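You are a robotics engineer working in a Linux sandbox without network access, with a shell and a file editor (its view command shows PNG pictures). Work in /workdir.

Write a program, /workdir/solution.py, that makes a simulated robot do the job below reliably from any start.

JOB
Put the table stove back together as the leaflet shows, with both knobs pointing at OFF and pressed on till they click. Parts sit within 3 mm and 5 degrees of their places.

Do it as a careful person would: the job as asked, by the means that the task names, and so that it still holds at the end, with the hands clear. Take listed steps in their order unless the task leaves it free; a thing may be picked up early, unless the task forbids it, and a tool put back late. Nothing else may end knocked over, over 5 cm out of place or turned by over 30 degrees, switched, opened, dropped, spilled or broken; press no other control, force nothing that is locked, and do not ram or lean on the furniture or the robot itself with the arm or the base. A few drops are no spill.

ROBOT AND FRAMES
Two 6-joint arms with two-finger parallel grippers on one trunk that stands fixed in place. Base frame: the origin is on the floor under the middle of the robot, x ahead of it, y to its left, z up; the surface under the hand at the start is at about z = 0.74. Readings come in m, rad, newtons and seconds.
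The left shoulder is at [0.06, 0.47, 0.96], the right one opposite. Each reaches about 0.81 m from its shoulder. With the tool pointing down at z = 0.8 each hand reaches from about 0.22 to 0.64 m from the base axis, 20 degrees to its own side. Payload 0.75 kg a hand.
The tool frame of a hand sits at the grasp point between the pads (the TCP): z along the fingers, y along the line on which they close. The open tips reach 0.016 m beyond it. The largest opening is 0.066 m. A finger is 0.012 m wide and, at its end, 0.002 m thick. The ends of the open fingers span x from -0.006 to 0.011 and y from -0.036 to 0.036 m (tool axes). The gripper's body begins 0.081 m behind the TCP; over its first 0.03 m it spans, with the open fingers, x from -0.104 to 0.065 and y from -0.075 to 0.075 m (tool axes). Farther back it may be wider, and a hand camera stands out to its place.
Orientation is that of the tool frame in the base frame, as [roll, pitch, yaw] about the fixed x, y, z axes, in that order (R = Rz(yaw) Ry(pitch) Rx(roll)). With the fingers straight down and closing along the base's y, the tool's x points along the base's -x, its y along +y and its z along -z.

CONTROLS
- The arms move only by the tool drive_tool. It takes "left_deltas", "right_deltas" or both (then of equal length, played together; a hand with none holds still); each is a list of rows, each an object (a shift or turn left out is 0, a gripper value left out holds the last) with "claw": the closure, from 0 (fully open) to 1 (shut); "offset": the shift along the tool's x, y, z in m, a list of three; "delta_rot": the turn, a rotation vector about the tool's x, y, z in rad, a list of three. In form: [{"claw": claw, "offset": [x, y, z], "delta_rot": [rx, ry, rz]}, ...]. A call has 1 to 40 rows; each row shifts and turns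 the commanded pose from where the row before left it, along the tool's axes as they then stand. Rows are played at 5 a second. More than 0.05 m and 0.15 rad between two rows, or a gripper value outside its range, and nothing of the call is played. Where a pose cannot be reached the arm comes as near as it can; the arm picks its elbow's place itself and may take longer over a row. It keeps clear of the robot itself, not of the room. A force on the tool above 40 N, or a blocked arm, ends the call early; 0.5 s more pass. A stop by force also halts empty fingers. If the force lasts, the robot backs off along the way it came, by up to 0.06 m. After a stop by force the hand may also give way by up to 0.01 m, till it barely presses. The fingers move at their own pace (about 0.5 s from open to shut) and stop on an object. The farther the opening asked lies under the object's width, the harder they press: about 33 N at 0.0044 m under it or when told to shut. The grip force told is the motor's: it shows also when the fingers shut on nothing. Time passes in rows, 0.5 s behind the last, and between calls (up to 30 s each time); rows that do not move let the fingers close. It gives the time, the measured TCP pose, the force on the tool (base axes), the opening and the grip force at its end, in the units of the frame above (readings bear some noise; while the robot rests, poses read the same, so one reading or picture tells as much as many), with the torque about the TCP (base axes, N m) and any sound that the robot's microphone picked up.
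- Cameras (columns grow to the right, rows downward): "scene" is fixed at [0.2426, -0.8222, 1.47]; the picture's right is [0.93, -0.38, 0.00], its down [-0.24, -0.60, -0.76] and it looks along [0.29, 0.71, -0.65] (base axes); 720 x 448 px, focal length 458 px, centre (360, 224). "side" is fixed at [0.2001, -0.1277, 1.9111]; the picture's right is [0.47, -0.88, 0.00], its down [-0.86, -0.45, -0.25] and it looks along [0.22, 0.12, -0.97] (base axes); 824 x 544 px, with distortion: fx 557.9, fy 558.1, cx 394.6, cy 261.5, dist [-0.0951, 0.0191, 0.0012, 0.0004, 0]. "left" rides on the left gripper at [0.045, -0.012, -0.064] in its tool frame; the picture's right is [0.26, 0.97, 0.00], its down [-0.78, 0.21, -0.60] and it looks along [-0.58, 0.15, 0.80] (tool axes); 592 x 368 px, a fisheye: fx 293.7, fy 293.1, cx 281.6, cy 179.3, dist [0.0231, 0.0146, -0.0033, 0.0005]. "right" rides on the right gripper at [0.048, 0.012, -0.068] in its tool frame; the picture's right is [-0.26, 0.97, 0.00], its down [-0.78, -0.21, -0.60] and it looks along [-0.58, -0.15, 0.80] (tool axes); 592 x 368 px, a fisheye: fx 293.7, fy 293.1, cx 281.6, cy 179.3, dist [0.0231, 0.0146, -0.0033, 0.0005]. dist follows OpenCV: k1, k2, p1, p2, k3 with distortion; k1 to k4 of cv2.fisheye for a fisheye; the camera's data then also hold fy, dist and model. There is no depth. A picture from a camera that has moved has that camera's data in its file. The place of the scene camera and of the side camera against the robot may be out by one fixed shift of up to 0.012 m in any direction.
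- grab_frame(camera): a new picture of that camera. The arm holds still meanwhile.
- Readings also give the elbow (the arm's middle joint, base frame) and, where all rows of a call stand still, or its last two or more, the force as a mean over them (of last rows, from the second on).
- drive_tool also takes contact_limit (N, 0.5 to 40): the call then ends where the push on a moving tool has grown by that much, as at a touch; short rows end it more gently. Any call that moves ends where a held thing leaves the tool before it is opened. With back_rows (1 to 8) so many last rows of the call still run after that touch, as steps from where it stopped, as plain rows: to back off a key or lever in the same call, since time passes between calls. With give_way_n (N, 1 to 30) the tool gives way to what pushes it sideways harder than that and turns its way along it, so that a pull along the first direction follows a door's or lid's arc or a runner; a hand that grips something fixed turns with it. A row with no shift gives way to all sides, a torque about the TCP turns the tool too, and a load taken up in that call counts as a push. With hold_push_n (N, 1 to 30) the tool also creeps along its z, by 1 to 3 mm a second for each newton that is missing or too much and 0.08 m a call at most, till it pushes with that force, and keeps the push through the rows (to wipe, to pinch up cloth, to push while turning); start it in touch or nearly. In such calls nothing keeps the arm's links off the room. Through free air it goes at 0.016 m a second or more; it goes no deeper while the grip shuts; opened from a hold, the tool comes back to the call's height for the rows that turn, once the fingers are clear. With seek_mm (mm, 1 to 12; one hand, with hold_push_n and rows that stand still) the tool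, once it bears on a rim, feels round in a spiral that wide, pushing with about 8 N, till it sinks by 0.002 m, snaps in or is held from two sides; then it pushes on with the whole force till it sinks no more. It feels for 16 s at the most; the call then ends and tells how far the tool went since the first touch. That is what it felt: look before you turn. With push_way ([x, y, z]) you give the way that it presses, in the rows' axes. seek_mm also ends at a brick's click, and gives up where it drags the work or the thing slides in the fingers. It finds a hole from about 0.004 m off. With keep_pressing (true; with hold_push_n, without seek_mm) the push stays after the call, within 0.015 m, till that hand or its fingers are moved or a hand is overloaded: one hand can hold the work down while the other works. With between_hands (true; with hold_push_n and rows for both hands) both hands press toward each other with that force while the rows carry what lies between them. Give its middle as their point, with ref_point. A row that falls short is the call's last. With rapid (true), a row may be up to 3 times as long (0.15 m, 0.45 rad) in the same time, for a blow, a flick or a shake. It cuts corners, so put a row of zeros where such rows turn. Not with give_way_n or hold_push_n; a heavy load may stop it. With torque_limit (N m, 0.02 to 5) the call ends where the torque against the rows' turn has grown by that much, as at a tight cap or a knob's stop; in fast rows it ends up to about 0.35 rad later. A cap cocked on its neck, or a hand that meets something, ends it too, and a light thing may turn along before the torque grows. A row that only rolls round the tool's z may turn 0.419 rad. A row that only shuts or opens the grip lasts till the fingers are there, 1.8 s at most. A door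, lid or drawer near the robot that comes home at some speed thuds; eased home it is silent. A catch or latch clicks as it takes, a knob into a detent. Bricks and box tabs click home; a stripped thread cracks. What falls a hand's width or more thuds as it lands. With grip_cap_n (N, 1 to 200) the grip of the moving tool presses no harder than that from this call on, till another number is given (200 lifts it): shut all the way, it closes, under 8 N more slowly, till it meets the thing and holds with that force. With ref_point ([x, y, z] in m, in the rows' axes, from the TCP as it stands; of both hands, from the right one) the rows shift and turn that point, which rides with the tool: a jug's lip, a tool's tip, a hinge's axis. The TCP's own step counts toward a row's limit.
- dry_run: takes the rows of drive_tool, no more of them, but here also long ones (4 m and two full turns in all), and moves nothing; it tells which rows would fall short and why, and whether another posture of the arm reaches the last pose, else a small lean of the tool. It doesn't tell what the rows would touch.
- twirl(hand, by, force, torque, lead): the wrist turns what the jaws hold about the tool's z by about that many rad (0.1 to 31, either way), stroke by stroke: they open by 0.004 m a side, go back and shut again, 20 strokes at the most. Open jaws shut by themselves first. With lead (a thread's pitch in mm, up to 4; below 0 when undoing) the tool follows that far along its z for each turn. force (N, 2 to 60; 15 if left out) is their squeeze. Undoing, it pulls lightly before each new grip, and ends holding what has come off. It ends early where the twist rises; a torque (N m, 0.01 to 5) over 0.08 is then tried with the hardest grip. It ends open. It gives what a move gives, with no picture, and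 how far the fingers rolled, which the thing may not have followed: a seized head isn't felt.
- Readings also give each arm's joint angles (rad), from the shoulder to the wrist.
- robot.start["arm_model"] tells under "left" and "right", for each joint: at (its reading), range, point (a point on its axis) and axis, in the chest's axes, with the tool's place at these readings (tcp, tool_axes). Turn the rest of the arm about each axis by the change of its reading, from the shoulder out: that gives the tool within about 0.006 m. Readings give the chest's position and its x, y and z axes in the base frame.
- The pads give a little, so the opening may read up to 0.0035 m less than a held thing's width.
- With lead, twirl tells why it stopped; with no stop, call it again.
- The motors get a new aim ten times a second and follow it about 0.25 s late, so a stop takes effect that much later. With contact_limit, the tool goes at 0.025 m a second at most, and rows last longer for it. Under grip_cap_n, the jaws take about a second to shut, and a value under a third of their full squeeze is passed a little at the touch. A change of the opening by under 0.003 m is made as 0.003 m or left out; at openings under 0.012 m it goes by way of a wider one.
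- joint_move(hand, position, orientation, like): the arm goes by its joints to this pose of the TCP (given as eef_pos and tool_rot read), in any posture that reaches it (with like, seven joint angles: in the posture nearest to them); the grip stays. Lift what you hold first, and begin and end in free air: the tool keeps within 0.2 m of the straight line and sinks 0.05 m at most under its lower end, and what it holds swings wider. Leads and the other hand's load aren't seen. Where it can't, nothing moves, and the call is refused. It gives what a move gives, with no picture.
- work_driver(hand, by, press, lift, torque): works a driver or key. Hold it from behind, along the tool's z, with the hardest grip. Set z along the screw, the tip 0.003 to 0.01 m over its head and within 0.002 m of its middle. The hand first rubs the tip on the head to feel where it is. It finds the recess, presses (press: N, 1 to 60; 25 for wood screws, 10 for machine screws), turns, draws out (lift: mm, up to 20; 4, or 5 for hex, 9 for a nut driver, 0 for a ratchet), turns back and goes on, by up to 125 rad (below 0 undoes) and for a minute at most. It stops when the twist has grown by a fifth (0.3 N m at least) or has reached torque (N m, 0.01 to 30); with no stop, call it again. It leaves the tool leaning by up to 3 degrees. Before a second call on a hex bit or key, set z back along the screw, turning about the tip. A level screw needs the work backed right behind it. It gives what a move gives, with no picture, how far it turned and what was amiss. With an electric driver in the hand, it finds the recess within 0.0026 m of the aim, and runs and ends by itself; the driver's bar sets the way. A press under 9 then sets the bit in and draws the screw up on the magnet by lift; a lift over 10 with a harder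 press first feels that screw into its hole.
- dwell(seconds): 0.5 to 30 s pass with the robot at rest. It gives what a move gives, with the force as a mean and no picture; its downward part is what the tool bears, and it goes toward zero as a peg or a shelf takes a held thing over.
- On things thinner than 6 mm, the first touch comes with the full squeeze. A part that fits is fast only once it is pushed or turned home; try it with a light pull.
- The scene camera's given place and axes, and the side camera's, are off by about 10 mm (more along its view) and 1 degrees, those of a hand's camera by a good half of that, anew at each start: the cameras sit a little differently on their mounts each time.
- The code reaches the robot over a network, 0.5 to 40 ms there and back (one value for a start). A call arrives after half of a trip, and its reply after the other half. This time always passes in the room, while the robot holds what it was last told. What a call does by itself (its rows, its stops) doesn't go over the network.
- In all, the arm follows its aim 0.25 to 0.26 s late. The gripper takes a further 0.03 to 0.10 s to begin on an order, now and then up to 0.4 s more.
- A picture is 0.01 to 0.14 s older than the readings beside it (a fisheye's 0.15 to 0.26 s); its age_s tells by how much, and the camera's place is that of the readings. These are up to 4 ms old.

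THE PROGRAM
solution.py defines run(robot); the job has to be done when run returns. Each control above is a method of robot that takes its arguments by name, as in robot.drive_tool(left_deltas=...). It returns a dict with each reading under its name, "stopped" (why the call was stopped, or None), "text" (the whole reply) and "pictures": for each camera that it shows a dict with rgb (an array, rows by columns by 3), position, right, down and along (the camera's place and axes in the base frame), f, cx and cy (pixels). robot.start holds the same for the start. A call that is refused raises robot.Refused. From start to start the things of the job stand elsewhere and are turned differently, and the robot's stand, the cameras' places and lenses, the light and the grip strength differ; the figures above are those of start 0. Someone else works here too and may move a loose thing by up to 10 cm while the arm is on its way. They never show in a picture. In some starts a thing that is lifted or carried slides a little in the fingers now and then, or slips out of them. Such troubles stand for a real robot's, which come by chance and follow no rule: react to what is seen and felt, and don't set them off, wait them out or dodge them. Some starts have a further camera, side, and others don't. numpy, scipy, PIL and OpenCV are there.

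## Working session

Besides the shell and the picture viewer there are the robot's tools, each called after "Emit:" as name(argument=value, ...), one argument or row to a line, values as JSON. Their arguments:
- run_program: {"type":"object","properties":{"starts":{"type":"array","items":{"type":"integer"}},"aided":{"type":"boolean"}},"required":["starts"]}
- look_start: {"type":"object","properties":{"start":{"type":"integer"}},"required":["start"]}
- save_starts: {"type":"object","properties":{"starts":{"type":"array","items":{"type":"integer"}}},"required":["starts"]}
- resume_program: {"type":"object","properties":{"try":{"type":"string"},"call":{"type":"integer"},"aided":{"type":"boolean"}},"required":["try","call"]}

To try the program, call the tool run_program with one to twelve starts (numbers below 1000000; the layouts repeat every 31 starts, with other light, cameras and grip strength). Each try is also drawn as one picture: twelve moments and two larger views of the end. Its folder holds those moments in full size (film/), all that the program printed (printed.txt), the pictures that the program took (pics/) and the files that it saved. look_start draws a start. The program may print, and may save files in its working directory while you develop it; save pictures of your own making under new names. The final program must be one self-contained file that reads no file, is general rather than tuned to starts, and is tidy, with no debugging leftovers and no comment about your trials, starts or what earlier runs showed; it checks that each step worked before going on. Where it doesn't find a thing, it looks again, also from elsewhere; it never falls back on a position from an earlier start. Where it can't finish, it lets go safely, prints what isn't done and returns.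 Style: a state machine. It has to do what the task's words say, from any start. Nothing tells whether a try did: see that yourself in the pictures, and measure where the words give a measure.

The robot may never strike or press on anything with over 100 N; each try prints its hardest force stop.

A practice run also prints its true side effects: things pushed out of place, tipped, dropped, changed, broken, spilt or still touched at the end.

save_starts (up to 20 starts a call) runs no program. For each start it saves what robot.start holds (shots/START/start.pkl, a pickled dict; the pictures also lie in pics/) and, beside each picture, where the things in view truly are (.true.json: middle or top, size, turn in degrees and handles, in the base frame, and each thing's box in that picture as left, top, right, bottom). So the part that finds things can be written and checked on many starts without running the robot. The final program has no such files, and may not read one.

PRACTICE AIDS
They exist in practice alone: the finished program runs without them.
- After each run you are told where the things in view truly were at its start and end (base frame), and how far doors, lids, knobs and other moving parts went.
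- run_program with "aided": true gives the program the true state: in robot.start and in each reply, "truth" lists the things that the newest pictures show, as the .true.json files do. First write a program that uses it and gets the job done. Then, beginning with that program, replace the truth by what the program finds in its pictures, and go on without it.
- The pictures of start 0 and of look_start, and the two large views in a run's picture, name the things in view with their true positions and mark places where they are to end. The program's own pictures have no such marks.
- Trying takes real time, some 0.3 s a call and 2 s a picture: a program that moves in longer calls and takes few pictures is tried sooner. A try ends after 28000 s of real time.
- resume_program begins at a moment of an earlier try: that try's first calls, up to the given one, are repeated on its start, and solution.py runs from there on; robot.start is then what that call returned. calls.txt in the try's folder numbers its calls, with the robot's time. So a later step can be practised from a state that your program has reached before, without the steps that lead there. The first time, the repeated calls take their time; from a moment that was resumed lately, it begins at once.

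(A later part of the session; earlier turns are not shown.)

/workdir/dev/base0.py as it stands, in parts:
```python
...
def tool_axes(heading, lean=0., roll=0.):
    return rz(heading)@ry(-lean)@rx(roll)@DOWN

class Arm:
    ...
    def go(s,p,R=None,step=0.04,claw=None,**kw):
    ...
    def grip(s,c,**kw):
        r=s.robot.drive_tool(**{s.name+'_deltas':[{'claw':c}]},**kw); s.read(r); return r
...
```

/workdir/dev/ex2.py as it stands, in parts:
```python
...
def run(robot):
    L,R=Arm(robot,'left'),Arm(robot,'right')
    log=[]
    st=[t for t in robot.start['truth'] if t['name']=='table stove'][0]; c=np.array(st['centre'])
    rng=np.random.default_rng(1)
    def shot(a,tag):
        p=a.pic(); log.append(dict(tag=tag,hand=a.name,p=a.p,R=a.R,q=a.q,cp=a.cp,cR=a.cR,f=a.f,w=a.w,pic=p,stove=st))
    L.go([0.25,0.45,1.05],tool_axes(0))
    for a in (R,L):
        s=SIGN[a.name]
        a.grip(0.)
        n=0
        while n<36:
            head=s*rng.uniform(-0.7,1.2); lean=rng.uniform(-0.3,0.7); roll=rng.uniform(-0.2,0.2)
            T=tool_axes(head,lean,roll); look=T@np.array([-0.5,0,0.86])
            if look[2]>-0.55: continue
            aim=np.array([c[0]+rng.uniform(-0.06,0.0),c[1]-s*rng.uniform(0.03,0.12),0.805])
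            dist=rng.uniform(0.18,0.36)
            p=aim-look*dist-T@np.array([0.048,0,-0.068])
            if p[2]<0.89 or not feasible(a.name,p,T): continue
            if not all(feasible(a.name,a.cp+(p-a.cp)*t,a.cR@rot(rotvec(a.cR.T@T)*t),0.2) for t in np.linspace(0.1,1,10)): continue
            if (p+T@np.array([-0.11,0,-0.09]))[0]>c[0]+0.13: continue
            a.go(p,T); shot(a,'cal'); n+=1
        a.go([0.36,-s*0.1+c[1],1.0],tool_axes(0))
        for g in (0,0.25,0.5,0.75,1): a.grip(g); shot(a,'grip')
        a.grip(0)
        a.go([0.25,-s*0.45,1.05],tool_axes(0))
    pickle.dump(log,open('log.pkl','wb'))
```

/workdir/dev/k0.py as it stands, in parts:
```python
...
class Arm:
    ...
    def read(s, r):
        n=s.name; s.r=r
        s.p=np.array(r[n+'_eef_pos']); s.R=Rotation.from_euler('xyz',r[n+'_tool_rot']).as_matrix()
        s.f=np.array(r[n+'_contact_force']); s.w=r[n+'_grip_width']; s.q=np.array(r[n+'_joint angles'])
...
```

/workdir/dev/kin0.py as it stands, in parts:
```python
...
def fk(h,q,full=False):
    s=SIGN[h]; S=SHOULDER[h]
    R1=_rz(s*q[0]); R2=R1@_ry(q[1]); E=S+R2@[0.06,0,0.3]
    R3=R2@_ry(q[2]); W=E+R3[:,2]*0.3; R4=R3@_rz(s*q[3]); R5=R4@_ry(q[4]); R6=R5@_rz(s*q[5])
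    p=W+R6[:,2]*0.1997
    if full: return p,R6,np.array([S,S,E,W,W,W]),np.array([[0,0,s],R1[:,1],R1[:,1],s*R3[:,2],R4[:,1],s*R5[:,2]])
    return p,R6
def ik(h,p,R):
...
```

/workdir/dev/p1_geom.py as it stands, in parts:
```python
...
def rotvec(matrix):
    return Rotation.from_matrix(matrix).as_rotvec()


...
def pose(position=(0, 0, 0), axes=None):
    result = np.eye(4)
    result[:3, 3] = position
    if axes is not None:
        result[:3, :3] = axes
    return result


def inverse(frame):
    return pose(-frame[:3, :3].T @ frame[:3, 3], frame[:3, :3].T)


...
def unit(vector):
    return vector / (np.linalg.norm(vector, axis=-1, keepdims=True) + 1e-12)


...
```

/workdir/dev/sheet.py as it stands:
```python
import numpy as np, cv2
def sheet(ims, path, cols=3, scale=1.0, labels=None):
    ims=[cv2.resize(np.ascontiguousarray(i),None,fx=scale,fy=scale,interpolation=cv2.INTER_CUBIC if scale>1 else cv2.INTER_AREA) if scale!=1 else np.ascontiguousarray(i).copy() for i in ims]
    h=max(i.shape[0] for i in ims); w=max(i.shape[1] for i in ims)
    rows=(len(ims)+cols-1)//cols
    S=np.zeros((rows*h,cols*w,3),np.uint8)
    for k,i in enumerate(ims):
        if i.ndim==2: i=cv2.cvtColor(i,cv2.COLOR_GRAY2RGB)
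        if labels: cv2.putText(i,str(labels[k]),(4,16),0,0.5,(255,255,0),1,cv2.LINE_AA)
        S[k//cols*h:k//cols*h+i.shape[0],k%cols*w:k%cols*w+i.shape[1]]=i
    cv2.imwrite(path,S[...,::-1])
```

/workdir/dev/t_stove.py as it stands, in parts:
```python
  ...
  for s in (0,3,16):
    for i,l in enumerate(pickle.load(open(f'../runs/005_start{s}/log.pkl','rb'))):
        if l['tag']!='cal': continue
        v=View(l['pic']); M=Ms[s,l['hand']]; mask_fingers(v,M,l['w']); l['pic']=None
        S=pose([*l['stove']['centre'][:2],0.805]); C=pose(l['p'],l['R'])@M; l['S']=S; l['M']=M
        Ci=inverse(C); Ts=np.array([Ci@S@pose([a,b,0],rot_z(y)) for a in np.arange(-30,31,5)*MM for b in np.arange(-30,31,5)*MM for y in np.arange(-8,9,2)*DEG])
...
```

View /workdir/pics/z.png

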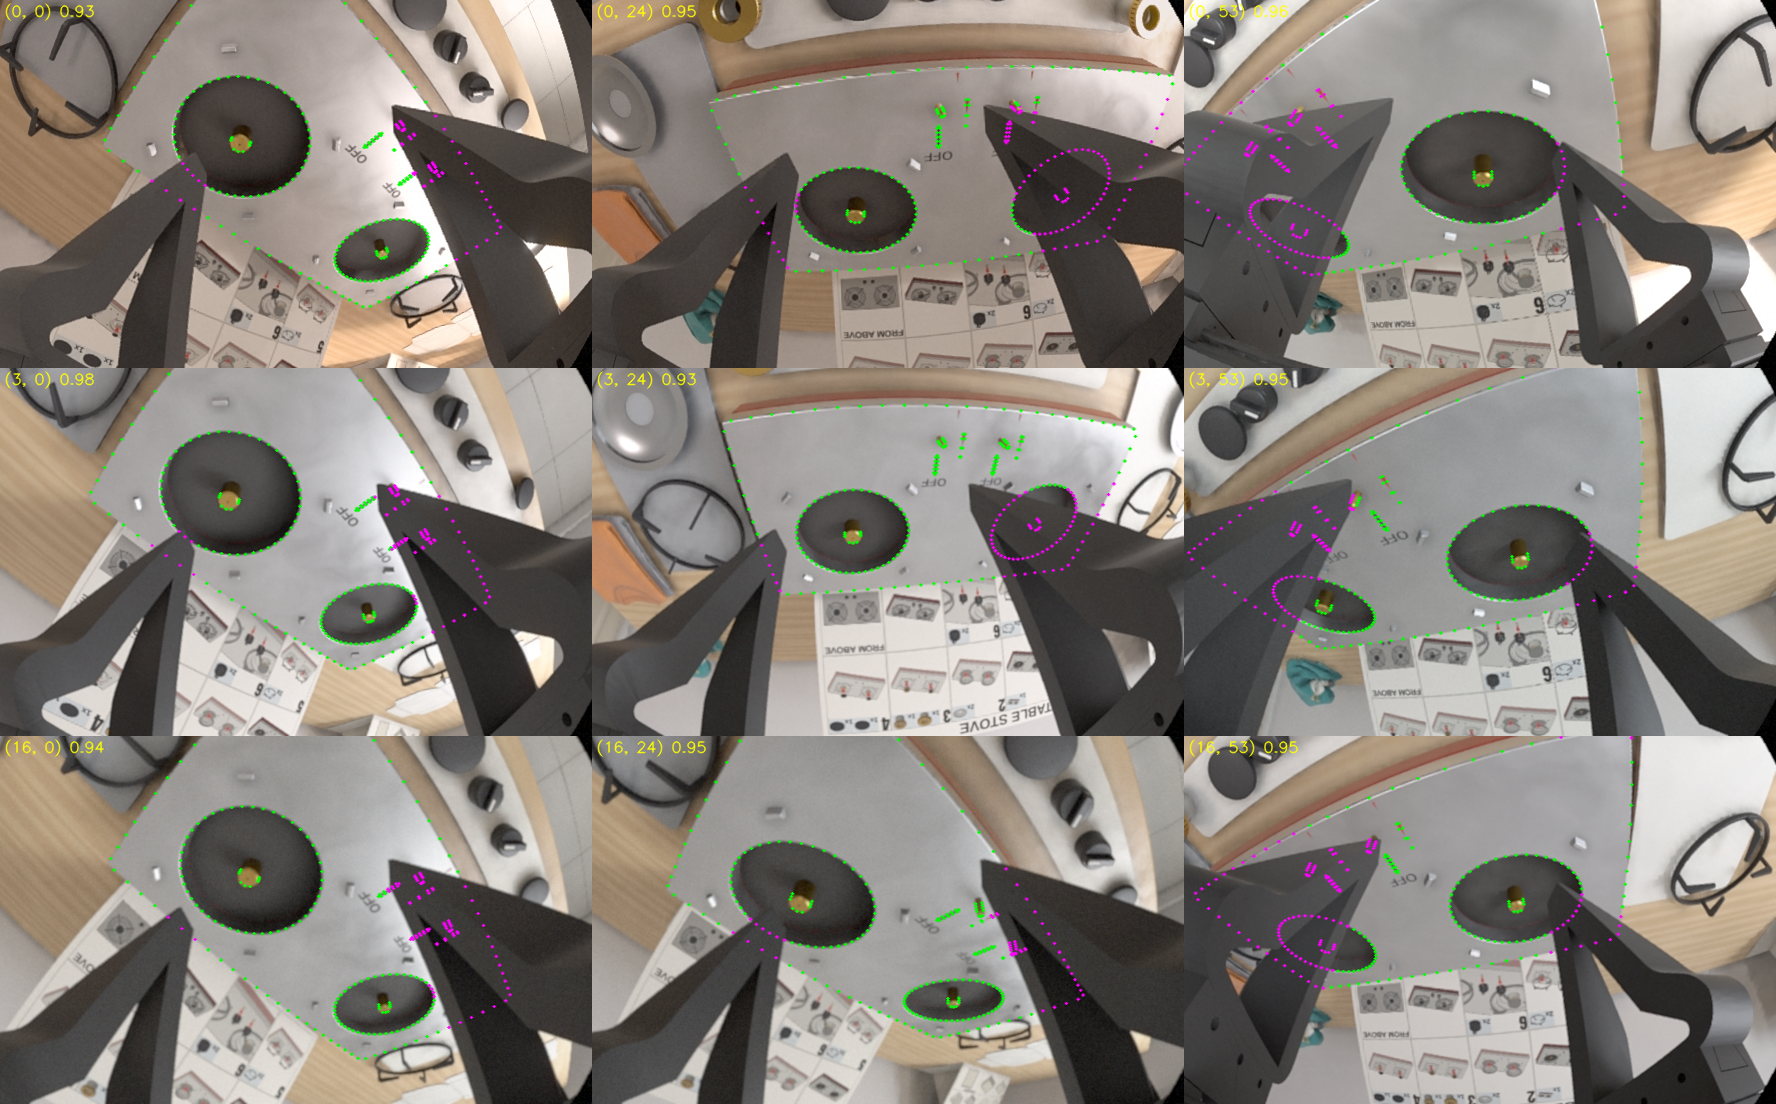

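```bash
cd /workdir/dev; cat > t_kin.py <<'E'
from p1_geom import *
exec(open('kin0.py').read())
import pickle
np.set_printoptions(suppress=True,precision=1,linewidth=170)
g,D=pickle.load(open('stovefit.pkl','rb'))
def jac(h,q):
    p,R,O,A=fk(h,q,True); return np.vstack([np.cross(A,p-O).T,A.T]),O,A,p,R
for s in (0,3,16):
  for h in ('right','left'):
    rows=[l for k,l in D.items() if k[0]==s and l['hand']==h and l['qual']>0.8]
    E=[];Js=[];Q=[];X=[]
    for l in rows:
        S=l['S'].copy(); S[2,3]=0.808
        Tt=S@inverse(l['T'])@inverse(l['M']); e=np.r_[Tt[:3,3]-l['p'],rotvec(Tt[:3,:3]@l['R'].T)]; E.append(e)
        q=l['q'][[0,1,3,4,5,6]]; J,O,A,p,R=jac(h,q); Js.append(J); Q.append(q); l['e']=e; l['J']=J; l['q6']=q; l['dq']=np.linalg.solve(J,e)
    E=np.array(E); dq=np.array([l['dq'] for l in rows])
    print(s,h,len(rows),'mean',E.mean(0)*1000,'std',E.std(0)*1000)
    print('     dq mean',dq.mean(0)*1000,'std',dq.std(0)*1000)
    W=np.array([1,1,1,.2,.2,.2])
    def lsq(F,name):
        A=np.concatenate([f*W[:,None] for f in F]); b=(E*W).ravel(); x=np.linalg.lstsq(A,b,rcond=1e-4)[0]; r=(b-A@x).reshape(-1,6)/W
        print('    ',name,'res',r.std(0)*1000,'x',x*1000); return r
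    lsq(Js,'offs')
    def tool(l):
        B=np.zeros((6,6)); B[:3,:3]=B[3:,3:]=l['R']; return B
    lsq([np.hstack([l['J'],tool(l)[:,:5]]) for l in rows],'offs+tool')
    def grav(l):
        q=l['q6']; p,R,O,A=fk(h,q,True)
        ms=[(0.8,(O[1]+O[2])/2,2),(0.7,(O[2]+O[3])/2,3),(0.8,O[3]+(p-O[3])*0.45+R[:,0]*-0.01,6)]
        t=np.zeros(6)
        for m,c,n in ms: t[:n]+=(np.cross(c-O[:n],[0,0,-9.8*m])*A[:n]).sum(1)
        return t
    r=lsq([np.hstack([l['J'],(l['J']*grav(l))[:,1:5],np.eye(6)[:,:3]]) for l in rows],'offs+grav+xyz')
    if s==0 and h=='left':
        for l in rows: print(np.round(l['q6'],2).tolist(),l['dq']*1000,np.round(grav(l)[1:5],2).tolist(), np.linalg.solve(l['J'],np.r_[l['cp']-l['p'],rotvec(l['cR']@l['R'].T)])*1000)
E
python3 t_kin.py
```

```text
0 right 36 mean [  0.5  -4.1  -1.1  -1.4  23.7 -22. ] std [ 5.1  6.6  4.9 15.3 15.9 27.4]
     dq mean [-11.8  -6.8  15.5  15.    5.6   8.7] std [19.  29.2 46.8 19.3 34.3 39.9]
     offs res [ 4.7  6.1  4.8 15.  16.3 26.8] x [-13.4   2.5  -2.6  19.7  19.9   4.5]
     offs+tool res [ 3.9  5.1  4.4 14.6 16.7 27.2] x [-10.  -21.3   4.9  24.6  31.8   6.2  -4.4  -0.9  10.5   6.7  -2.2]
     offs+grav+xyz res [ 4.2  5.4  4.4 16.  18.8 26.9] x [ -6.3   0.9 -61.7  21.6  33.3  11.   -2.   18.4 -43.8 -20.3   4.7   0.   -7.1]
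0 left 35 mean [  3.3   2.9   1.8  59.  -26.2 -46.8] std [ 3.4  5.4  4.3 10.8 12.  19.7]
     dq mean [ 14.1  14.  -28.9 -61.   38.8 -23.2] std [14.9 20.4 32.6 16.4 25.2 37. ]
     offs res [ 2.6  5.1  3.8  9.2 10.9 20.1] x [ 11.9  11.8 -26.  -57.5  38.3 -27.7]
     offs+tool res [ 2.2  4.6  3.1  9.3 10.8 19.5] x [ 16.2 -14.1  -0.6 -57.4  28.9 -23.5  -4.8  -0.9   6.1  -8.2   9.2]
     offs+grav+xyz res [ 2.3  4.9  2.7 10.  11.6 20. ] x [  9.    9.5 -13.8 -55.6  41.6 -30.9  -2.6   2.7 -15.5 -23.6   2.9  -5.3  -3.6]
[0.86, 0.77, 0.64, 0.06, 1.76, 1.19] [ -0.9 -35.3  48.8 -57.5  14.4 -37. ] [8.05, 3.35, 0.03, 0.01] [  5.6  -0.2   2.7  -4.7 -13.7  11.2]
[0.64, 0.34, 1.59, 0.18, 1.07, -0.48] [ 26.8  15.2 -36.7 -73.   46.   27.1] [6.23, 3.34, -0.13, 0.16] [ -4.  -19.2   7.1  -5.4  -7.   -7.1]
[0.74, 0.21, 1.59, 0.15, 1.14, 0.18] [  1.8  20.4 -16.3 -51.3  29.6 -66.1] [5.79, 3.51, -0.07, 0.22] [  4.9 -16.   -9.7  -5.1  -1.3  10.2]
[1.02, 0.68, 0.81, -0.13, 1.61, 1.4] [  1.2   3.2 -16.6 -49.3  28.6 -67.5] [7.81, 3.41, 0.17, 0.04] [  1.6   7.1 -11.3  -3.   -2.3   5. ]
[0.94, 0.74, 0.96, -0.15, 1.33, 1.29] [ 21.1  13.4 -64.9 -54.   83.7 -18.3] [8.05, 3.44, 0.18, 0.09] [ -7.    5.7   8.3  -7.2 -11.   -9.9]
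[0.9, 0.43, 1.54, -0.22, 0.9, 0.81] [ 19.5  34.1 -63.9 -53.9  71.2   5.9] [6.7, 3.35, 0.15, 0.22] [ -4.7 -23.1  15.2 -10.5 -12.9  -6.8]
[0.53, 0.01, 1.74, 0.15, 1.28, -0.35] [ 49.7  29.3  -9.7 -75.4 -17.9  38.2] [4.65, 3.49, -0.12, 0.15] [ -1.3 -11.3   1.6  -6.5   3.3  -5.2]
[0.89, 0.55, 1.05, -0.06, 1.59, 0.36] [ -8.  -36.5  41.9 -48.   -2.  -65. ] [7.28, 3.42, 0.07, 0.04] [  5.   -0.7  -0.5 -10.   -3.6  10.1]
[0.91, 0.78, 0.93, -0.15, 1.55, 0.86] [ 11.3  21.5 -55.7 -53.2  59.4 -38. ] [8.04, 3.32, 0.17, -0.03] [ 5.1  3.  -6.1 -9.3 -4.7  5.7]
[0.79, 0.4, 1.4, 0.01, 1.22, 0.19] [ 24.2  29.5 -46.6 -71.7  55.3   2.8] [6.65, 3.46, 0.01, 0.17] [ -1.1 -20.    3.9  -2.2   2.5  -5.8]
[0.99, 0.65, 0.97, -0.08, 1.5, 1.19] [  9.   15.8 -37.9 -55.6  44.3 -36.6] [7.69, 3.42, 0.13, 0.04] [ 0.   3.  -6.9 -5.2 -0.3  4.2]
[0.87, 0.63, 1.2, -0.06, 1.18, 1.38] [ 10.6  22.4 -50.8 -54.8  62.  -30.5] [7.57, 3.38, 0.11, 0.11] [ -2.4 -27.4  13.2  -4.1  -9.1   5.9]
[0.67, 0.37, 1.63, 0.04, 0.9, -0.01] [ 25.8  15.3 -31.2 -70.4  40.4  17.4] [6.36, 3.31, -0.02, 0.24] [ -4.1 -17.4   6.8  -7.4  -8.7  -4.4]
[0.67, 0.61, 1.24, 0.06, 1.29, -0.09] [ 14.1  13.4 -31.2 -56.9  41.3 -23.2] [7.44, 3.33, -0.05, 0.08] [-4.8  0.  -1.8 -5.8 -4.1 -0.5]
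[1.08, 0.49, 1.49, -0.46, 1.12, 1.65] [ -5.7   8.2 -26.3 -35.4  33.6 -84.7] [6.79, 3.17, 0.32, 0.0] [-0.2  5.7 -8.  -5.3  4.4  4.7]
[1.03, -0.07, 2.1, -0.38, 0.79, 0.64] [ 22.7  30.7 -23.4 -83.4  30.9  24.2] [4.07, 3.32, 0.19, 0.24] [ -8.2 -12.1   9.1   2.9  -2.9 -15.7]
[0.89, 0.92, 0.55, -0.07, 1.65, 1.38] [ 11.3  53.3 -96.1 -55.9  87.6 -34.5] [8.52, 3.39, 0.13, 0.02] [ -5.1 -20.3  28.9  -0.6 -24.3   7.4]
[1.01, 0.46, 1.15, -0.15, 1.6, 0.71] [  2.2  30.3 -48.5 -53.8  40.6  -7.2] [6.86, 3.39, 0.15, 0.01] [  3.3 -25.7  18.3  -8.9  -4.1  -3.1]
[0.81, 0.0, 1.99, 0.04, 0.79, -0.03] [ 26.5  24.6 -46.5 -82.6  64.6  16.8] [4.53, 3.41, -0.02, 0.32] [ -6.8 -17.9  17.7  -0.8 -11.9  -6. ]
[0.84, 0.8, 0.86, 0.01, 1.4, 1.36] [  9.6  28.1 -64.7 -54.7  65.9 -36.1] [8.22, 3.45, 0.07, 0.08] [ -5.2  -1.3   2.7  -1.9 -12.3   4.5]
[0.92, 0.6, 1.01, -0.06, 1.6, 0.92] [ 10.1  25.2 -54.4 -53.5  51.8 -23.8] [7.47, 3.38, 0.11, -0.0] [  2.6 -29.   18.   -8.2  -5.1  -4.3]
[0.5, -0.05, 2.06, 0.34, 0.8, -0.68] [ 17.8  13.3 -15.6 -62.2  27.6 -17.8] [4.21, 3.36, -0.18, 0.26] [ -2.7 -15.7  10.   -6.3 -11.4  -2.8]
[0.98, 0.69, 0.88, -0.12, 1.57, 1.42] [  2.7  -5.2  -2.8 -59.3  21.6 -69.6] [7.8, 3.39, 0.16, 0.01] [  2.7   7.7 -12.2  -1.6   0.9   2.3]
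[0.83, 0.33, 1.79, -0.21, 0.64, 0.4] [ 13.2   7.2 -18.6 -57.5  39.1 -24. ] [6.09, 3.21, 0.09, 0.31] [ -4.4 -18.7   5.7  -5.7  -1.   -2.6]
[0.81, 0.63, 1.18, 0.1, 1.25, 0.27] [ 15.  -27.2  41.3 -79.3 -23.7 -31.2] [7.61, 3.42, -0.04, 0.13] [ -7.4   4.5 -10.3   1.4   0.4  -4. ]
[0.76, 0.25, 1.71, 0.04, 0.97, 0.39] [ 18.4  52.8 -75.4 -50.6  64.6 -37.8] [5.81, 3.34, 0.01, 0.22] [ -6.  -19.7  11.3 -10.6  -8.3   5.6]
[0.87, 0.33, 1.57, -0.16, 1.09, 0.28] [ 10.6   6.4 -15.4 -50.2  32.8 -26. ] [6.24, 3.38, 0.11, 0.17] [  4.4   5.   -5.9 -10.9  -3.7  -6.6]
[0.55, -0.05, 2.03, 0.21, 0.76, -0.71] [  61.    32.1  -36.2 -129.3   30.6   88.7] [4.26, 3.44, -0.13, 0.32] [ -6.1 -10.3   4.5  -4.5  -8.3  -5.3]
[0.93, 0.29, 1.49, -0.08, 1.14, 0.9] [ -3.2  -8.8   9.1 -52.6  12.4 -74.8] [6.18, 3.51, 0.11, 0.2] [ -0.4  11.3 -13.4  -0.5  -3.    3. ]
[1.03, 0.68, 0.74, -0.04, 1.68, 1.31] [  0.   -5.2   6.2 -55.5  16.  -58.2] [7.76, 3.39, 0.1, 0.06] [ 1.8  4.4 -5.2  6.1 -4.4  3.1]
[0.68, 0.8, 0.54, 0.11, 1.93, -0.38] [ 23.3  18.4 -39.8 -54.9  38.2  11. ] [8.06, 3.27, -0.1, -0.02] [ -3.2 -15.7  25.2 -10.  -20.4 -14.8]
[1.11, 0.44, 1.23, -0.3, 1.53, 1.14] [ -5.1  15.4 -35.  -43.5  36.2 -64.8] [6.74, 3.37, 0.27, -0.0] [  1.9 -15.5  14.8  -8.6 -10.   14.3]
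[1.13, 0.59, 1.16, -0.33, 1.46, 1.35] [ -2.7 -13.2   0.6 -45.1  20.2 -61.3] [7.34, 3.32, 0.29, -0.03] [  1.7  10.4 -15.9  -9.7   2.3   8. ]
[0.92, 0.67, 0.86, -0.02, 1.64, 0.72] [ 30.6  12.  -25.2 -78.   32.5   5.4] [7.76, 3.42, 0.07, 0.04] [-0.7  1.6 -8.   0.7  4.5 -8.9]
[0.71, 0.52, 1.3, 0.16, 1.29, 0.68] [ 28.8  30.1 -74.  -72.2  77.3 -16.3] [7.1, 3.37, -0.05, 0.09] [  0.1 -22.2  14.3   0.3 -14.1   0.4]
3 right 36 mean [ -1.6   1.6   0.8  24.1 -15.  -16.2] std [ 1.7  1.6  1.8  8.1  7.3 10.8]
     dq mean [  3.  -25.4  43.    4.1 -45.6  20.8] std [ 6.  12.8 24.3  9.3 14.9 11.9]
     offs res [2.1 2.  1.6 7.9 6.1 8.1] x [  2.4 -17.7  28.2   5.7 -35.3  19. ]
     offs+tool res [1.9 1.7 1.6 6.1 6.1 8.6] x [  1.7 -17.7  21.3  10.5 -22.8  16.9  -0.5  -0.3   2.2   2.3 -10.9]
     offs+grav+xyz res [1.9 1.7 1.5 7.6 6.8 8.2] x [ -2.4  -8.6   0.8   7.3 -24.2  13.7   0.1   1.6 -23.  -13.5  -4.3  -0.8  -1.9]
3 left 36 mean [ -2.9   0.5   0.5 -43.2  11.1 -17. ] std [ 2.1  3.3  2.7 13.1 19.1 19.2]
     dq mean [-12.2 -35.6  59.4  46.8 -52.  -34.5] std [ 7.3 23.2 43.6 10.  27.5 18.8]
     offs res [ 2.4  3.6  1.5  7.6  8.  11.6] x [-14.1 -22.   32.9  50.2 -33.5 -39.9]
     offs+tool res [ 1.9  3.1  1.8  8.1  8.  11.8] x [-12.2 -29.9  29.9  54.4 -23.5 -40.1  -0.7   1.4   5.3  -3.9  -5.7]
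     offs+grav+xyz res [ 1.8  3.   1.3  8.5  9.3 11.7] x [-22.1   4.5   3.4  54.  -16.6 -49.9  -1.1  -3.2 -34.6  -3.2  -8.    2.3  -3.4]
16 right 34 mean [  2.    1.   -1.9 -69.2 -64.8  51.7] std [ 6.4  5.4  6.1 16.7 15.7 29.8]
     dq mean [ 31.8  13.1 -13.6 -98.5  13.1  -4.1] std [18.8 25.6 41.9 23.1 37.7 46.4]
     offs res [ 5.4  5.7  6.  15.9 14.9 29.2] x [ 29.9  15.9 -19.  -92.4  17.1 -10.5]
     offs+tool res [ 4.9  5.4  5.3 14.8 15.8 28.4] x [ 29.9 -18.2   9.8 -80.4  17.3 -14.1  -6.2   0.8   9.8  15.6  -1.1]
     offs+grav+xyz res [ 5.   5.4  5.5 17.3 16.8 29.1] x [ 30.1  14.9 -67.4 -90.1  20.2 -10.4  -2.4  20.8 -40.6 -41.8   3.2   4.1  -2.3]
16 left 34 mean [ -4.7  -8.9   1.7 -53.  -50.5  35. ] std [ 3.3  3.5  2.3 18.  19.8 18.8]
     dq mean [ 23.7 -46.2  70.3  -5.2 -97.3  67.8] std [ 8.9 28.6 54.9 10.5 35.9 20. ]
     offs res [ 3.3  4.6  2.5  9.9 11.2 14.1] x [ 21.7 -32.4  44.8  -3.8 -79.9  64. ]
     offs+tool res [ 3.   4.4  2.6 10.  11.7 14.2] x [ 20.7 -36.6  38.   -0.2 -67.2  61.3  -0.2  -0.4   4.2  -0.9  -7.1]
     offs+grav+xyz res [ 3.1  3.7  1.7  8.9 12.7 13.7] x [ -2.4  -0.1 -41.7  -0.1 -56.9  37.9  -1.    9.6 -30.3   1.4 -15.   -0.4  -4.8]
```

```bash
cd /workdir/dev; python3 - <<'E'
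s=open('ex2.py').read()
s=s.replace("a.go(p,T); shot(a,'cal'); n+=1","a.go(p,T); a.read(robot.dwell(seconds=0.8)); shot(a,'cal'); n+=1")
s=s.replace("        for g in (0,0.25,0.5,0.75,1): a.grip(g); shot(a,'grip')\n","""        a.go([0.43,-s*0.1+c[1],0.92],tool_axes(s*0.3,0.2))
        for g in (0,0.5): a.grip(g); a.read(robot.dwell(seconds=0.8)); shot(a,'grip')
        a.grip(0)
        q0=ik(a.name,a.cp,a.cR)
        for j in range(6):
            for k in [1,2,3,4,5,6,7,8,7,6,5,4,3,2,1,0,-1,-2,-3,-4,-3,-2,-1,0]:
                q=q0.copy(); q[j]+=k*0.005; a.go(*fk(a.name,q)); fine.append((a.name,j,k,q,a.q,a.p,a.R,a.f))
                if k in (8,-4,4,0) and j in (0,3,5) and a is R: a.read(robot.dwell(seconds=0.5)); shot(a,'fine')
""").replace("log=[]","log=[]; fine=[]").replace("pickle.dump(log,","pickle.dump(fine,open('fine.pkl','wb')); pickle.dump(log,")
open('ex3.py','w').write(s)
E
cat base0.py kin0.py ex3.py > ../solution.py
```

```text
(no output)
```

Emit:
run_program(
  starts=[0,16],
  aided=true,
)

```text
start 0: the program ran to its end; ended at 473 s after 565 calls; force stops 0; side effects: none; picture: runs/006_start0/film.png
truly, at the start (base frame, m): table stove middle [0.51, 0.0, 0.782], turned -90.0 degrees; drip bowl middle [0.347, 0.428, 0.757], turned 95.0 degrees; pan support middle [0.583, 0.419, 0.767], turned 115.0 degrees; small burner middle [0.328, 0.196, 0.768], turned -175.0 degrees; small burner cap middle [0.281, 0.108, 0.755], turned -98.0 degrees; drip bowl middle [0.37, -0.421, 0.757], turned 103.0 degrees; pan support middle [0.645, -0.341, 0.767], turned -179.0 degrees; large burner middle [0.308, -0.199, 0.768], turned -23.0 degrees; large burner cap middle [0.315, -0.09, 0.755], turned -90.0 degrees; stove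 knob middle [0.315, 0.031, 0.762], turned -125.0 degrees; stove knob middle [0.315, -0.031, 0.762], turned -55.0 degrees; narrow white board middle [0.315, 0.0, 0.744], turned -90.0 degrees; long grey board middle [0.488, -0.358, 0.744], turned -90.0 degrees
truly, at the end (base frame, m): table stove middle [0.51, 0.0, 0.782], turned -90.0 degrees; drip bowl middle [0.347, 0.428, 0.757], turned 95.0 degrees; pan support middle [0.583, 0.419, 0.767], turned 115.0 degrees; small burner middle [0.328, 0.196, 0.768], turned -175.0 degrees; small burner cap middle [0.281, 0.108, 0.755], turned -98.0 degrees; drip bowl middle [0.37, -0.421, 0.757], turned 103.0 degrees; pan support middle [0.645, -0.341, 0.767], turned -179.0 degrees; large burner middle [0.308, -0.199, 0.768], turned -23.0 degrees; large burner cap middle [0.315, -0.09, 0.755], turned -90.0 degrees; stove knob middle [0.315, 0.031, 0.762], turned -125.0 degrees; stove knob middle [0.315, -0.031, 0.762], turned -55.0 degrees; long white board middle [0.462, 0.403, 0.744], turned -97.0 degrees; white cake box right front ear middle [0.361, 0.649, 0.741], turned to -0.0 degrees (shut 90.0, open 0.0); long grey board middle [0.488, -0.358, 0.744], turned -90.0 degrees; white cake box right side middle [0.468, 0.649, 0.741], turned to -0.0 degrees (shut 90.0, open 0.0); white cake box inner wall middle [0.308, 0.76, 0.741], turned to -0.0 degrees (shut 90.0, open 0.0)
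truly, parts that move: white cake box right front ear turns from 90 (shut) to 0 (open) degrees: -0 at the start, -0 to -0 on the way, -0 at the end; white cake box right side turns from 90 (shut) to 0 (open) degrees: -0 at the start, -0 to -0 on the way, -0 at the end; white cake box inner wall turns from 90 (shut) to 0 (open) degrees: -0 at the start, -0 to -0 on the way, -0 at the end

start 16: the program ran to its end; ended at 483 s after 565 calls; force stops 0; side effects: none; picture: runs/006_start16/film.png
truly, at the start (base frame, m): table stove middle [0.51, 0.06, 0.782], turned -90.0 degrees; drip bowl middle [0.337, 0.441, 0.757], turned 164.0 degrees; pan support middle [0.609, 0.478, 0.766], turned 175.0 degrees; small burner middle [0.313, 0.259, 0.768], turned -153.0 degrees; small burner cap middle [0.293, 0.182, 0.755], turned 28.0 degrees; drip bowl middle [0.343, -0.296, 0.757], turned -91.0 degrees; pan support middle [0.53, -0.283, 0.767], turned -92.0 degrees; large burner middle [0.296, -0.135, 0.768], turned -35.0 degrees; large burner cap middle [0.309, -0.034, 0.755], turned -89.0 degrees; stove knob middle [0.307, 0.087, 0.762], turned -124.0 degrees; stove knob middle [0.308, 0.025, 0.762], turned -54.0 degrees; narrow white board middle [0.307, 0.056, 0.744], turned -89.0 degrees; long grey board middle [0.443, -0.298, 0.744], turned -91.0 degrees; long white board middle [0.482, 0.426, 0.744], turned -93.0 degrees
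truly, at the end (base frame, m): table stove middle [0.51, 0.06, 0.782], turned -90.0 degrees; drip bowl middle [0.337, 0.441, 0.757], turned 164.0 degrees; pan support middle [0.609, 0.478, 0.766], turned 175.0 degrees; small burner middle [0.313, 0.259, 0.768], turned -153.0 degrees; small burner cap middle [0.293, 0.182, 0.755], turned 28.0 degrees; drip bowl middle [0.343, -0.296, 0.757], turned -91.0 degrees; pan support middle [0.53, -0.283, 0.767], turned -92.0 degrees; large burner middle [0.296, -0.135, 0.768], turned -35.0 degrees; large burner cap middle [0.309, -0.034, 0.755], turned -89.0 degrees; stove knob middle [0.307, 0.087, 0.762], turned -124.0 degrees; stove knob middle [0.308, 0.025, 0.762], turned -54.0 degrees; long white board middle [0.482, 0.426, 0.744], turned -93.0 degrees; long grey board middle [0.443, -0.298, 0.744], turned -91.0 degrees; white cake box right front ear middle [0.361, 0.699, 0.741], turned to -0.0 degrees (shut 90.0, open 0.0)
truly, parts that move: white cake box right front ear turns from 90 (shut) to 0 (open) degrees: -0 at the start, -0 to -0 on the way, -0 at the end; white cake box right side turns from 90 (shut) to 0 (open) degrees: -0 at the start, -0 to -0 on the way, -0 at the end
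```

```bash
cd /workdir/dev; sed -i "s/for s in (0,3,16):/for s in (0,16):/; s/005_start/006_start/; s/if l\['tag'\]!='cal': continue/if l['tag']=='grip': continue/; s/0.805\]); C=/0.808]); C=/" t_stove.py; sed -i "s/^g=np.array.*/g=np.array([.0252,.1224,.0665,-.0005,-.078,-.0555,.033,.0012,.13,.235,0.002,.0075,.0095,-.102,-.089,.025,.002,-.0968,.0155,.0027,-.13])/" t_stove.py; python3 t_stove.py; sed -i "s/for s in (0,3,16):/for s in (0,16):/; s/l\['qual'\]>0.8\]/l['qual']>0.8 and l['tag']=='cal']/; s/if s==0 and h=='left':/if 0:/" t_kin.py; python3 t_kin.py; python3 - <<'E'
from p1_geom import *
exec(open('kin0.py').read())
import pickle
np.set_printoptions(suppress=True,precision=1,linewidth=200)
for s in (0,16):
  F=pickle.load(open(f'../runs/006_start{s}/fine.pkl','rb'))
  for h in ('right','left')[:2-(s>0)]:
    for j in range(6):
        R=[f for f in F if f[0]==h and f[1]==j]
        print(s,h,j,[int(round(1000*(f[3][j]-ik(h,f[5],f[6])[j]))) for f in R])
g,D=pickle.load(open('stovefit.pkl','rb'))
for k,l in D.items():
    if l['tag']=='fine' and k[0]==0:
        Tt=l['S']@inverse(l['T'])@inverse(l['M']); print(np.round(l['q'],3).tolist(),np.r_[Tt[:3,3]-l['p'],rotvec(Tt[:3,:3]@l['R'].T)]*1000)
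E
```

```text
[0.3793 0.8974 0.9159 0.9244 0.9346 0.937  0.9423 0.9444 0.9477 0.95   0.9515 0.9533 0.9551 0.958  0.9603 0.9623 0.9639 0.9648 0.9655 0.9714 0.9741
 0.9793 0.9905]
0.1951771662826057 {'wx': 25.24, 'wy': 122.38, 'wr': 66.55, 'wz': -0.42, 'lx0': -78.05, 'lx1': -55.4, 'ly': 33.14, 'lw': 1.36, 'hx': 130.0, 'hy': 235.0, 'jz': 2.41, 'jr1': 7.24, 'jr2': 9.42, 'tx0': -101.61, 'tx1': -72.2, 'ty': 24.79, 'tw': 1.9, 'sx': -96.81, 'sz': 15.39, 'sr': 2.51, 'fx': -130.03}
0 right 36 mean [  0.5  -4.3  -0.8  -2.5  27.8 -21.3] std [0.9 1.6 1.4 8.2 4.7 6. ]
     dq mean [-13.6   6.5  -8.9  19.6  25.1   4.3] std [1.9 3.8 8.6 4.7 5.1 3.2]
     offs res [0.5 1.  0.6 3.5 3.  1.4] x [-14.    5.3  -7.3  20.5  24.3   3.4]
     offs+tool res [0.5 0.6 0.7 1.9 2.3 1.3] x [-13.1   5.4  -5.8  22.1  26.8   4.1  -1.3  -0.4  -0.4  -0.1  -5.9]
     offs+grav+xyz res [0.6 0.6 0.6 2.9 1.6 1.5] x [ -7.9  -1.7 -12.9  21.   23.9   9.5   0.3   3.6 -16.4  -8.2   3.2  -1.   -0.6]
0 left 35 mean [  2.9   2.8   2.3  57.7 -24.6 -46.4] std [ 2.1  1.1  3.   2.9  7.7 13.2]
     dq mean [ 12.   20.6 -43.4 -55.7  49.3 -27.6] std [ 2.6 12.8 29.1  2.7 18.1  5.6]
     offs res [1.5 1.2 2.  1.2 2.1 2.6] x [ 12.2   9.5 -22.7 -56.8  35.9 -26.7]
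     offs+tool res [0.6 1.1 1.8 3.  2.4 2.4] x [ 10.8   3.8 -10.4 -57.7  27.3 -27.6  -1.2  -2.2  -0.8  -2.    5. ]
     offs+grav+xyz res [0.6 0.4 0.5 1.6 2.5 2.3] x [ 12.  -11.2  22.6 -57.1  28.1 -26.4  -0.4  -3.   11.   -1.8   5.1  -6.   -0.5]
16 right 35 mean [  1.7   0.8  -1.2 -70.5 -64.6  49.5] std [ 2.   1.3  2.5  5.6  9.8 17. ]
     dq mean [ 31.8  21.5 -31.6 -96.8  25.8  -5.5] std [ 1.7  9.7 19.6  3.3 13.   4.4]
     offs res [1.  0.9 1.2 4.6 2.4 2.1] x [ 30.9  15.3 -20.  -95.1  18.5  -7. ]
     offs+tool res [0.6 0.6 1.  2.  2.7 1.9] x [ 27.4  10.5 -10.8 -88.7  16.1 -11.9  -1.7   1.7  -0.2   6.4  -4.1]
     offs+grav+xyz res [0.7 0.7 0.7 3.4 1.5 1.8] x [ 22.2   0.4  -8.5 -93.8  16.3 -15.5  -0.1   3.2  -5.3 -18.8  -0.6   6.5  -1. ]
16 left 34 mean [ -4.9  -9.6   1.7 -51.6 -47.4  36.2] std [ 2.7  2.6  2.  10.9 10.9 10.1]
     dq mean [ 24.1 -36.3  53.7  -4.4 -83.3  68.4] std [ 6.9 16.4 32.8  6.1 20.7 10.9]
     offs res [1.5 2.7 2.1 5.9 3.9 3.8] x [ 23.  -28.   38.4  -3.7 -74.5  66.3]
     offs+tool res [1.4 2.4 2.  4.2 3.6 2.9] x [ 18.2 -20.   24.6   1.8 -63.5  59.7   2.5  -0.2   0.1  -1.2 -10.8]
     offs+grav+xyz res [0.5 0.6 0.4 3.4 1.8 1.7] x [ -1.6   2.8  -6.5  -1.7 -56.   40.3  -0.1  -2.6 -13.7  -4.5 -15.8   0.2  -2.5]
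0 right 0 [-2, 2, 7, 5, 5, 8, 7, 7, 2, -3, -6, -4, -6, -5, -4, -3, -4, -3, -3, -5, 1, 6, 7, 7]
0 right 1 [3, 7, 8, 4, 4, 8, 8, 5, 0, -7, -9, -15, -20, -22, -23, -24, -22, -24, -17, -19, -13, -7, -2, 2]
0 right 2 [5, 6, 6, 10, 7, 13, 12, 12, 7, 3, -2, -4, 4, 1, 0, 3, -1, -5, 1, -2, 4, 9, 8, 12]
0 right 3 [4, -1, 4, 4, 2, 1, 4, 1, -5, -4, -9, -5, -10, -9, -5, -10, -11, -7, -5, -2, 4, 1, -2, 2]
0 right 4 [-7, -1, 0, 3, 4, 4, 2, 0, -9, -3, -8, -5, -9, -8, -2, -5, -4, -6, -4, -9, -4, -4, 1, 3]
0 right 5 [2, 2, 1, 2, 3, 5, 6, 4, -1, -6, -6, -11, -3, -7, -12, -5, -10, -11, -13, -7, -1, 4, 6, 10]
0 left 0 [4, 9, 7, 6, 5, 8, 6, 8, 3, -2, -7, -5, -6, -3, -6, -3, -4, -3, -6, -6, -1, 4, 2, 3]
0 left 1 [2, 3, 4, 3, 4, 6, 3, 6, 1, -4, -11, -14, -19, -23, -28, -27, -27, -26, -29, -25, -20, -15, -9, -4]
0 left 2 [16, 14, 10, 14, 5, 7, 0, 5, 0, 2, 1, -3, -1, -1, 1, -3, -1, 4, 2, 5, 11, 11, 5, 9]
0 left 3 [-3, -4, -9, -4, -7, -2, -4, -2, -6, -11, -7, -12, -8, -13, -7, -13, -10, -8, -12, -10, -5, -3, -6, -3]
0 left 4 [-2, -3, -6, -4, -6, -6, -8, -7, -9, -13, -5, -9, -14, -9, -14, -4, -17, -10, -18, -10, -9, -7, -7, -5]
0 left 5 [6, 8, 10, 15, 2, 7, 4, 9, 4, -3, -6, -11, -5, -10, 0, 0, -1, -3, -4, -4, 1, 5, 6, 11]
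16 right 0 [-1, 3, 5, 6, 7, 4, 4, 6, 0, -4, -3, -6, -5, -6, -4, -5, -6, -5, -6, -3, 3, 8, 7, 5]
16 right 1 [2, 4, 0, -3, -1, -1, 1, -3, -8, -13, -17, -23, -27, -31, -26, -30, -31, -30, -33, -26, -21, -16, -11, -6]
16 right 2 [12, 13, 15, 12, 10, 16, 5, 8, 2, 9, 8, 10, 4, 9, 8, 15, 13, 9, 5, 3, 12, 15, 20, 6]
16 right 3 [0, 0, 4, -1, -4, 0, -3, 1, -4, -7, -6, -4, -9, -8, -6, -6, -10, -11, 1, -4, -1, 4, 2, 3]
16 right 4 [-1, -12, -6, -10, -2, -13, -5, -9, -8, -19, -4, -10, -10, -15, -13, -9, -16, -14, -4, -9, -4, -10, -5, -10]
16 right 5 [3, 7, 12, 13, 3, 8, 12, 5, -1, -3, -6, -12, -5, -11, -4, -9, -14, -7, -8, -10, -5, 0, -1, 5]
[0.838, 0.511, 0.0, 1.314, -0.106, 1.147, 0.567] [  1.1  -5.   -1.4  -2.8  29.  -24.4]
[0.857, 0.511, 0.0, 1.314, -0.108, 1.143, 0.565] [  0.9  -5.3  -1.5  -4.6  28.1 -25.2]
[0.846, 0.511, 0.0, 1.319, -0.108, 1.14, 0.564] [  0.9  -5.1  -1.3  -4.7  28.3 -25.3]
[0.826, 0.511, 0.0, 1.319, -0.106, 1.145, 0.562] [  1.   -4.8  -1.6  -2.6  28.5 -25.7]
[0.806, 0.511, 0.0, 1.319, -0.103, 1.143, 0.559] [  1.2  -4.5  -1.2  -2.9  28.3 -24.9]
[0.817, 0.511, 0.0, 1.318, -0.108, 1.148, 0.56] [  1.   -4.7  -1.5  -3.5  28.9 -27.2]
[0.82, 0.513, 0.0, 1.311, -0.094, 1.148, 0.564] [  0.8  -4.9  -1.2  -3.2  28.8 -26.6]
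[0.82, 0.513, 0.0, 1.311, -0.07, 1.147, 0.564] [  1.3  -4.9  -1.2  -3.5  29.1 -24.2]
[0.82, 0.515, 0.0, 1.312, -0.084, 1.145, 0.564] [  1.1  -5.   -1.6  -3.4  28.  -25.2]
[0.82, 0.515, 0.0, 1.312, -0.098, 1.147, 0.562] [  0.9  -4.9  -1.5  -3.8  29.2 -25.6]
[0.82, 0.515, 0.0, 1.312, -0.127, 1.145, 0.562] [  1.   -5.   -1.6  -4.   27.3 -27.1]
[0.82, 0.515, 0.0, 1.316, -0.112, 1.141, 0.562] [  1.1  -4.9  -1.4  -4.1  28.6 -26.7]
[0.822, 0.515, 0.0, 1.314, -0.108, 1.147, 0.578] [  0.9  -5.   -1.4  -4.   28.6 -27. ]
[0.822, 0.515, 0.0, 1.314, -0.108, 1.148, 0.595] [  1.   -4.9  -1.3  -4.1  27.8 -25.9]
[0.822, 0.515, 0.0, 1.312, -0.106, 1.148, 0.592] [  1.   -4.9  -1.4  -4.6  27.8 -27.1]
[0.822, 0.515, 0.0, 1.316, -0.106, 1.145, 0.564] [  1.2  -4.8  -1.4  -2.1  27.8 -26.2]
[0.822, 0.515, 0.0, 1.318, -0.105, 1.145, 0.546] [  0.8  -4.9  -1.4  -4.4  28.7 -27. ]
[0.822, 0.515, 0.0, 1.316, -0.105, 1.15, 0.548] [  1.   -4.7  -1.3  -3.6  28.8 -25. ]
```

```bash
cd /workdir/dev; cat > t_kin2.py <<'E'
from p1_geom import *
exec(open('kin0.py').read())
import pickle
from scipy.optimize import minimize
np.set_printoptions(suppress=True,precision=2,linewidth=190)
g,D=pickle.load(open('stovefit.pkl','rb'))
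def skew(v): return np.array([[0,-v[2],v[1]],[v[2],0,-v[0]],[-v[1],v[0],0]])
def basis(h,q):
    p,R,O,A=fk(h,q,True); J=np.vstack([np.cross(A,p-O).T,A.T])
    t=np.zeros(6)
    for m,c,n in [(0.8,(O[1]+O[2])/2,2),(0.7,(O[2]+O[3])/2,3),(0.8,O[3]+(p-O[3])*0.45+R[:,0]*-0.01,6)]: t[:n]+=(np.cross(c-O[:n],[0,0,-9.8*m])*A[:n]).sum(1)
    Z=np.zeros((3,3)); I=np.eye(3)
    links=np.vstack([np.stack([unit(O[2]-O[1]),unit(O[3]-O[2])],1),np.zeros((3,2))])
    twist=np.stack([np.r_[np.cross(a,p-o),a] for a,o in ((unit(O[2]-O[1]),O[1]),(np.cross(A[1],unit(O[2]-O[1])),O[1]),(np.cross(A[3],A[4]),O[3]),(np.cross(A[4],A[5]),O[3]),(np.cross(A[2],A[3]),O[2]))],1)
    return dict(off=J,sag23=(J*t)[:,1:3],sag45=(J*t)[:,3:5],base=np.vstack([I,Z]),baserot=np.vstack([-skew(p-O[0]),I])[:,:2],toolp=np.vstack([R,Z]),toolr=np.vstack([Z,R])[:,:2],links=links,
       h1=np.hstack([J*np.sin(q),J*np.cos(q)]),h2=np.hstack([J*np.sin(2*q),J*np.cos(2*q)]),twist=twist)
sets=[]
for s in (0,16):
  for h in ('right','left'):
    rows=[l for k,l in D.items() if k[0]==s and l['hand']==h and l['qual']>0.85 and l['tag']=='cal']
    off=np.zeros(6)
    for it in range(3):
        E=[];B=[];C=[]
        for l in rows:
            Tt=l['S']@inverse(l['T'])@inverse(l['M']); q=l['q'][[0,1,3,4,5,6]]
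            P=pose(*fk(h,q+off))@inverse(pose(*fk(h,q)))@pose(l['p'],l['R']); b=basis(h,q+off)
            E.append(np.r_[Tt[:3,3]-P[:3,3],rotvec(Tt[:3,:3]@P[:3,:3].T)]+b['off']@off); B.append(b)
            G=np.eye(6); G[:3,3:]=-skew(Tt[:3,3]-l['S'][:3,3]); C.append(G@np.linalg.inv(l['H'])@G.T)
        W=np.array([1,1,1,.3,.3,.3]); off=np.linalg.lstsq(np.concatenate([b['off']*W[:,None] for b in B]),(np.array(E)*W).ravel(),rcond=None)[0]
    sets.append((np.array(E),B,C))
names=list(sets[0][1][0])
from scipy.linalg import block_diag
def mats(x,st):
    E,B,C=st; sg=np.exp(x)
    A=np.concatenate([np.hstack([b[n]*sg[i] for i,n in enumerate(names)]) for b in B])
    N=block_diag(*[c*sg[-3]**2+np.diag([sg[-2]**2]*3+[sg[-1]**2]*3) for c in C]); return A,N,E.ravel()
def nll(x):
    t=0
    for st in sets:
        A,N,e=mats(x,st); K=A@A.T+N; L=np.linalg.cholesky(K); z=np.linalg.solve(L,e); t+=.5*z@z+np.log(np.diag(L)).sum()
    return t
x=np.log([.04,.002,.005,.003,.003,.002,.003,.002,.003,.003,.002,.5,.0002,.001])
r=minimize(nll,x,method='L-BFGS-B',bounds=[(-12,1)]*len(x),options=dict(maxiter=40)); x=r.x
print(dict(zip(names+['meas','np','nr'],np.round(np.exp(x)*1000,2).tolist())),r.fun)
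rng=np.random.default_rng(0)
for st in sets:
    A,N,e=mats(x,st); K=A@A.T+N; th=A.T@np.linalg.solve(K,e); print('res',(e-A@th).reshape(-1,6).std(0)*1000)
    o=0
    for i,n in enumerate(names):
        k=st[1][0][n].shape[1]
        if np.exp(x[i])>3e-4: print('   ',n,th[o:o+k]*np.exp(x[i])*1000)
        o+=k
    for m in (2,4,8):
        R=[]
        for t in range(30):
            idx=(rng.permutation(len(e)//6)[:m,None]*6+np.arange(6)).ravel(); R.append((e-A@A[idx].T@np.linalg.solve(K[np.ix_(idx,idx)],e[idx])).reshape(-1,6))
        print('   train',m,np.sqrt((np.concatenate(R)**2).mean(0))*1000)
E
OMP_NUM_THREADS=1 python3 t_kin2.py
```

```text
{'off': 29.8, 'sag23': 0.07, 'sag45': 0.77, 'base': 5.07, 'baserot': 6.25, 'toolp': 1.0, 'toolr': 2.96, 'links': 0.64, 'h1': 0.19, 'h2': 0.47, 'twist': 1.74, 'meas': 577.28, 'np': 0.17, 'nr': 0.63} -5536.40787037142
res [0.37 0.39 0.26 1.55 1.64 1.18]
    off [-7.44 10.28 -0.53 25.08 26.04  9.71]
    sag45 [-0.32 -0.16]
    base [ 3.03 -2.07 -0.4 ]
    baserot [  2.31 -11.75]
    toolp [-0.92 -0.07  0.36]
    toolr [-1.44 -4.02]
    links [0.35 0.62]
    h2 [-0.08 -0.08 -0.07  0.22 -0.13 -0.22 -0.26 -0.39  0.23  0.   -0.27 -0.56]
    twist [ 0.26 -0.01  0.4  -1.18  1.  ]
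   train 2 [0.7  0.9  0.71 4.16 3.41 2.08]
   train 4 [0.57 0.54 0.42 2.16 2.44 1.63]
   train 8 [0.45 0.45 0.33 1.71 1.99 1.43]
res [0.39 0.43 0.61 1.19 2.22 1.66]
    off [ 14.08  -7.43   6.74 -61.42  29.7  -26.  ]
    sag45 [ 0.13 -0.22]
    base [ 4.46 -4.59 -1.89]
    baserot [-2.13  1.14]
    toolp [-0.34 -0.69 -2.66]
    toolr [-0.41  0.09]
    links [-0.93  0.44]
    h2 [-0.5   0.07 -0.52 -0.1  -0.67  0.09 -0.58 -0.18  0.39 -0.12  0.57 -0.31]
    twist [ 0.8   0.25 -0.19 -4.05  1.31]
   train 2 [1.17 0.75 1.83 1.81 2.93 3.3 ]
   train 4 [0.71 0.61 0.9  1.86 2.68 2.11]
   train 8 [0.6  0.48 0.68 1.51 2.44 1.83]
res [0.33 0.36 0.38 1.34 1.46 1.49]
    off [ 26.38  -0.31   2.74 -86.11  17.55 -15.45]
    sag45 [-0.35 -0.12]
    base [ 1.6   4.25 -1.38]
    baserot [-5.35 -6.74]
    toolp [-1.    0.4  -0.48]
    toolr [ 0.86 -5.77]
    links [-0.69  0.4 ]
    h2 [-0.01  0.19 -0.2   0.33 -0.32  0.28  0.   -0.42  0.19  0.08 -0.18  0.22]
    twist [ 0.73  0.46 -0.26 -2.23  2.66]
   train 2 [0.76 0.8  0.63 3.29 2.68 2.97]
   train 4 [0.53 0.5  0.53 1.92 1.76 2.19]
   train 8 [0.39 0.4  0.43 1.6  1.55 1.75]
res [0.4  0.46 0.49 1.51 2.28 1.3 ]
    off [  2.36  11.33 -12.58  -1.99 -56.79  43.  ]
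    sag45 [ 0.24 -0.2 ]
    base [-14.72   0.96  -2.19]
    baserot [-4.13 -7.26]
    toolp [-0.75  0.03 -0.75]
    toolr [ 0.7  -3.88]
    links [-0.56  0.09]
    h2 [-0.35 -0.19 -0.04 -0.35  0.03 -0.13 -0.19 -0.08  0.48 -0.19 -0.09 -0.43]
    twist [ 1.51 -0.02  1.07 -2.32  1.16]
   train 2 [0.9  1.26 1.2  3.66 3.01 2.37]
   train 4 [0.57 0.72 0.64 2.4  2.39 1.81]
   train 8 [0.46 0.53 0.55 1.88 2.32 1.54]
```

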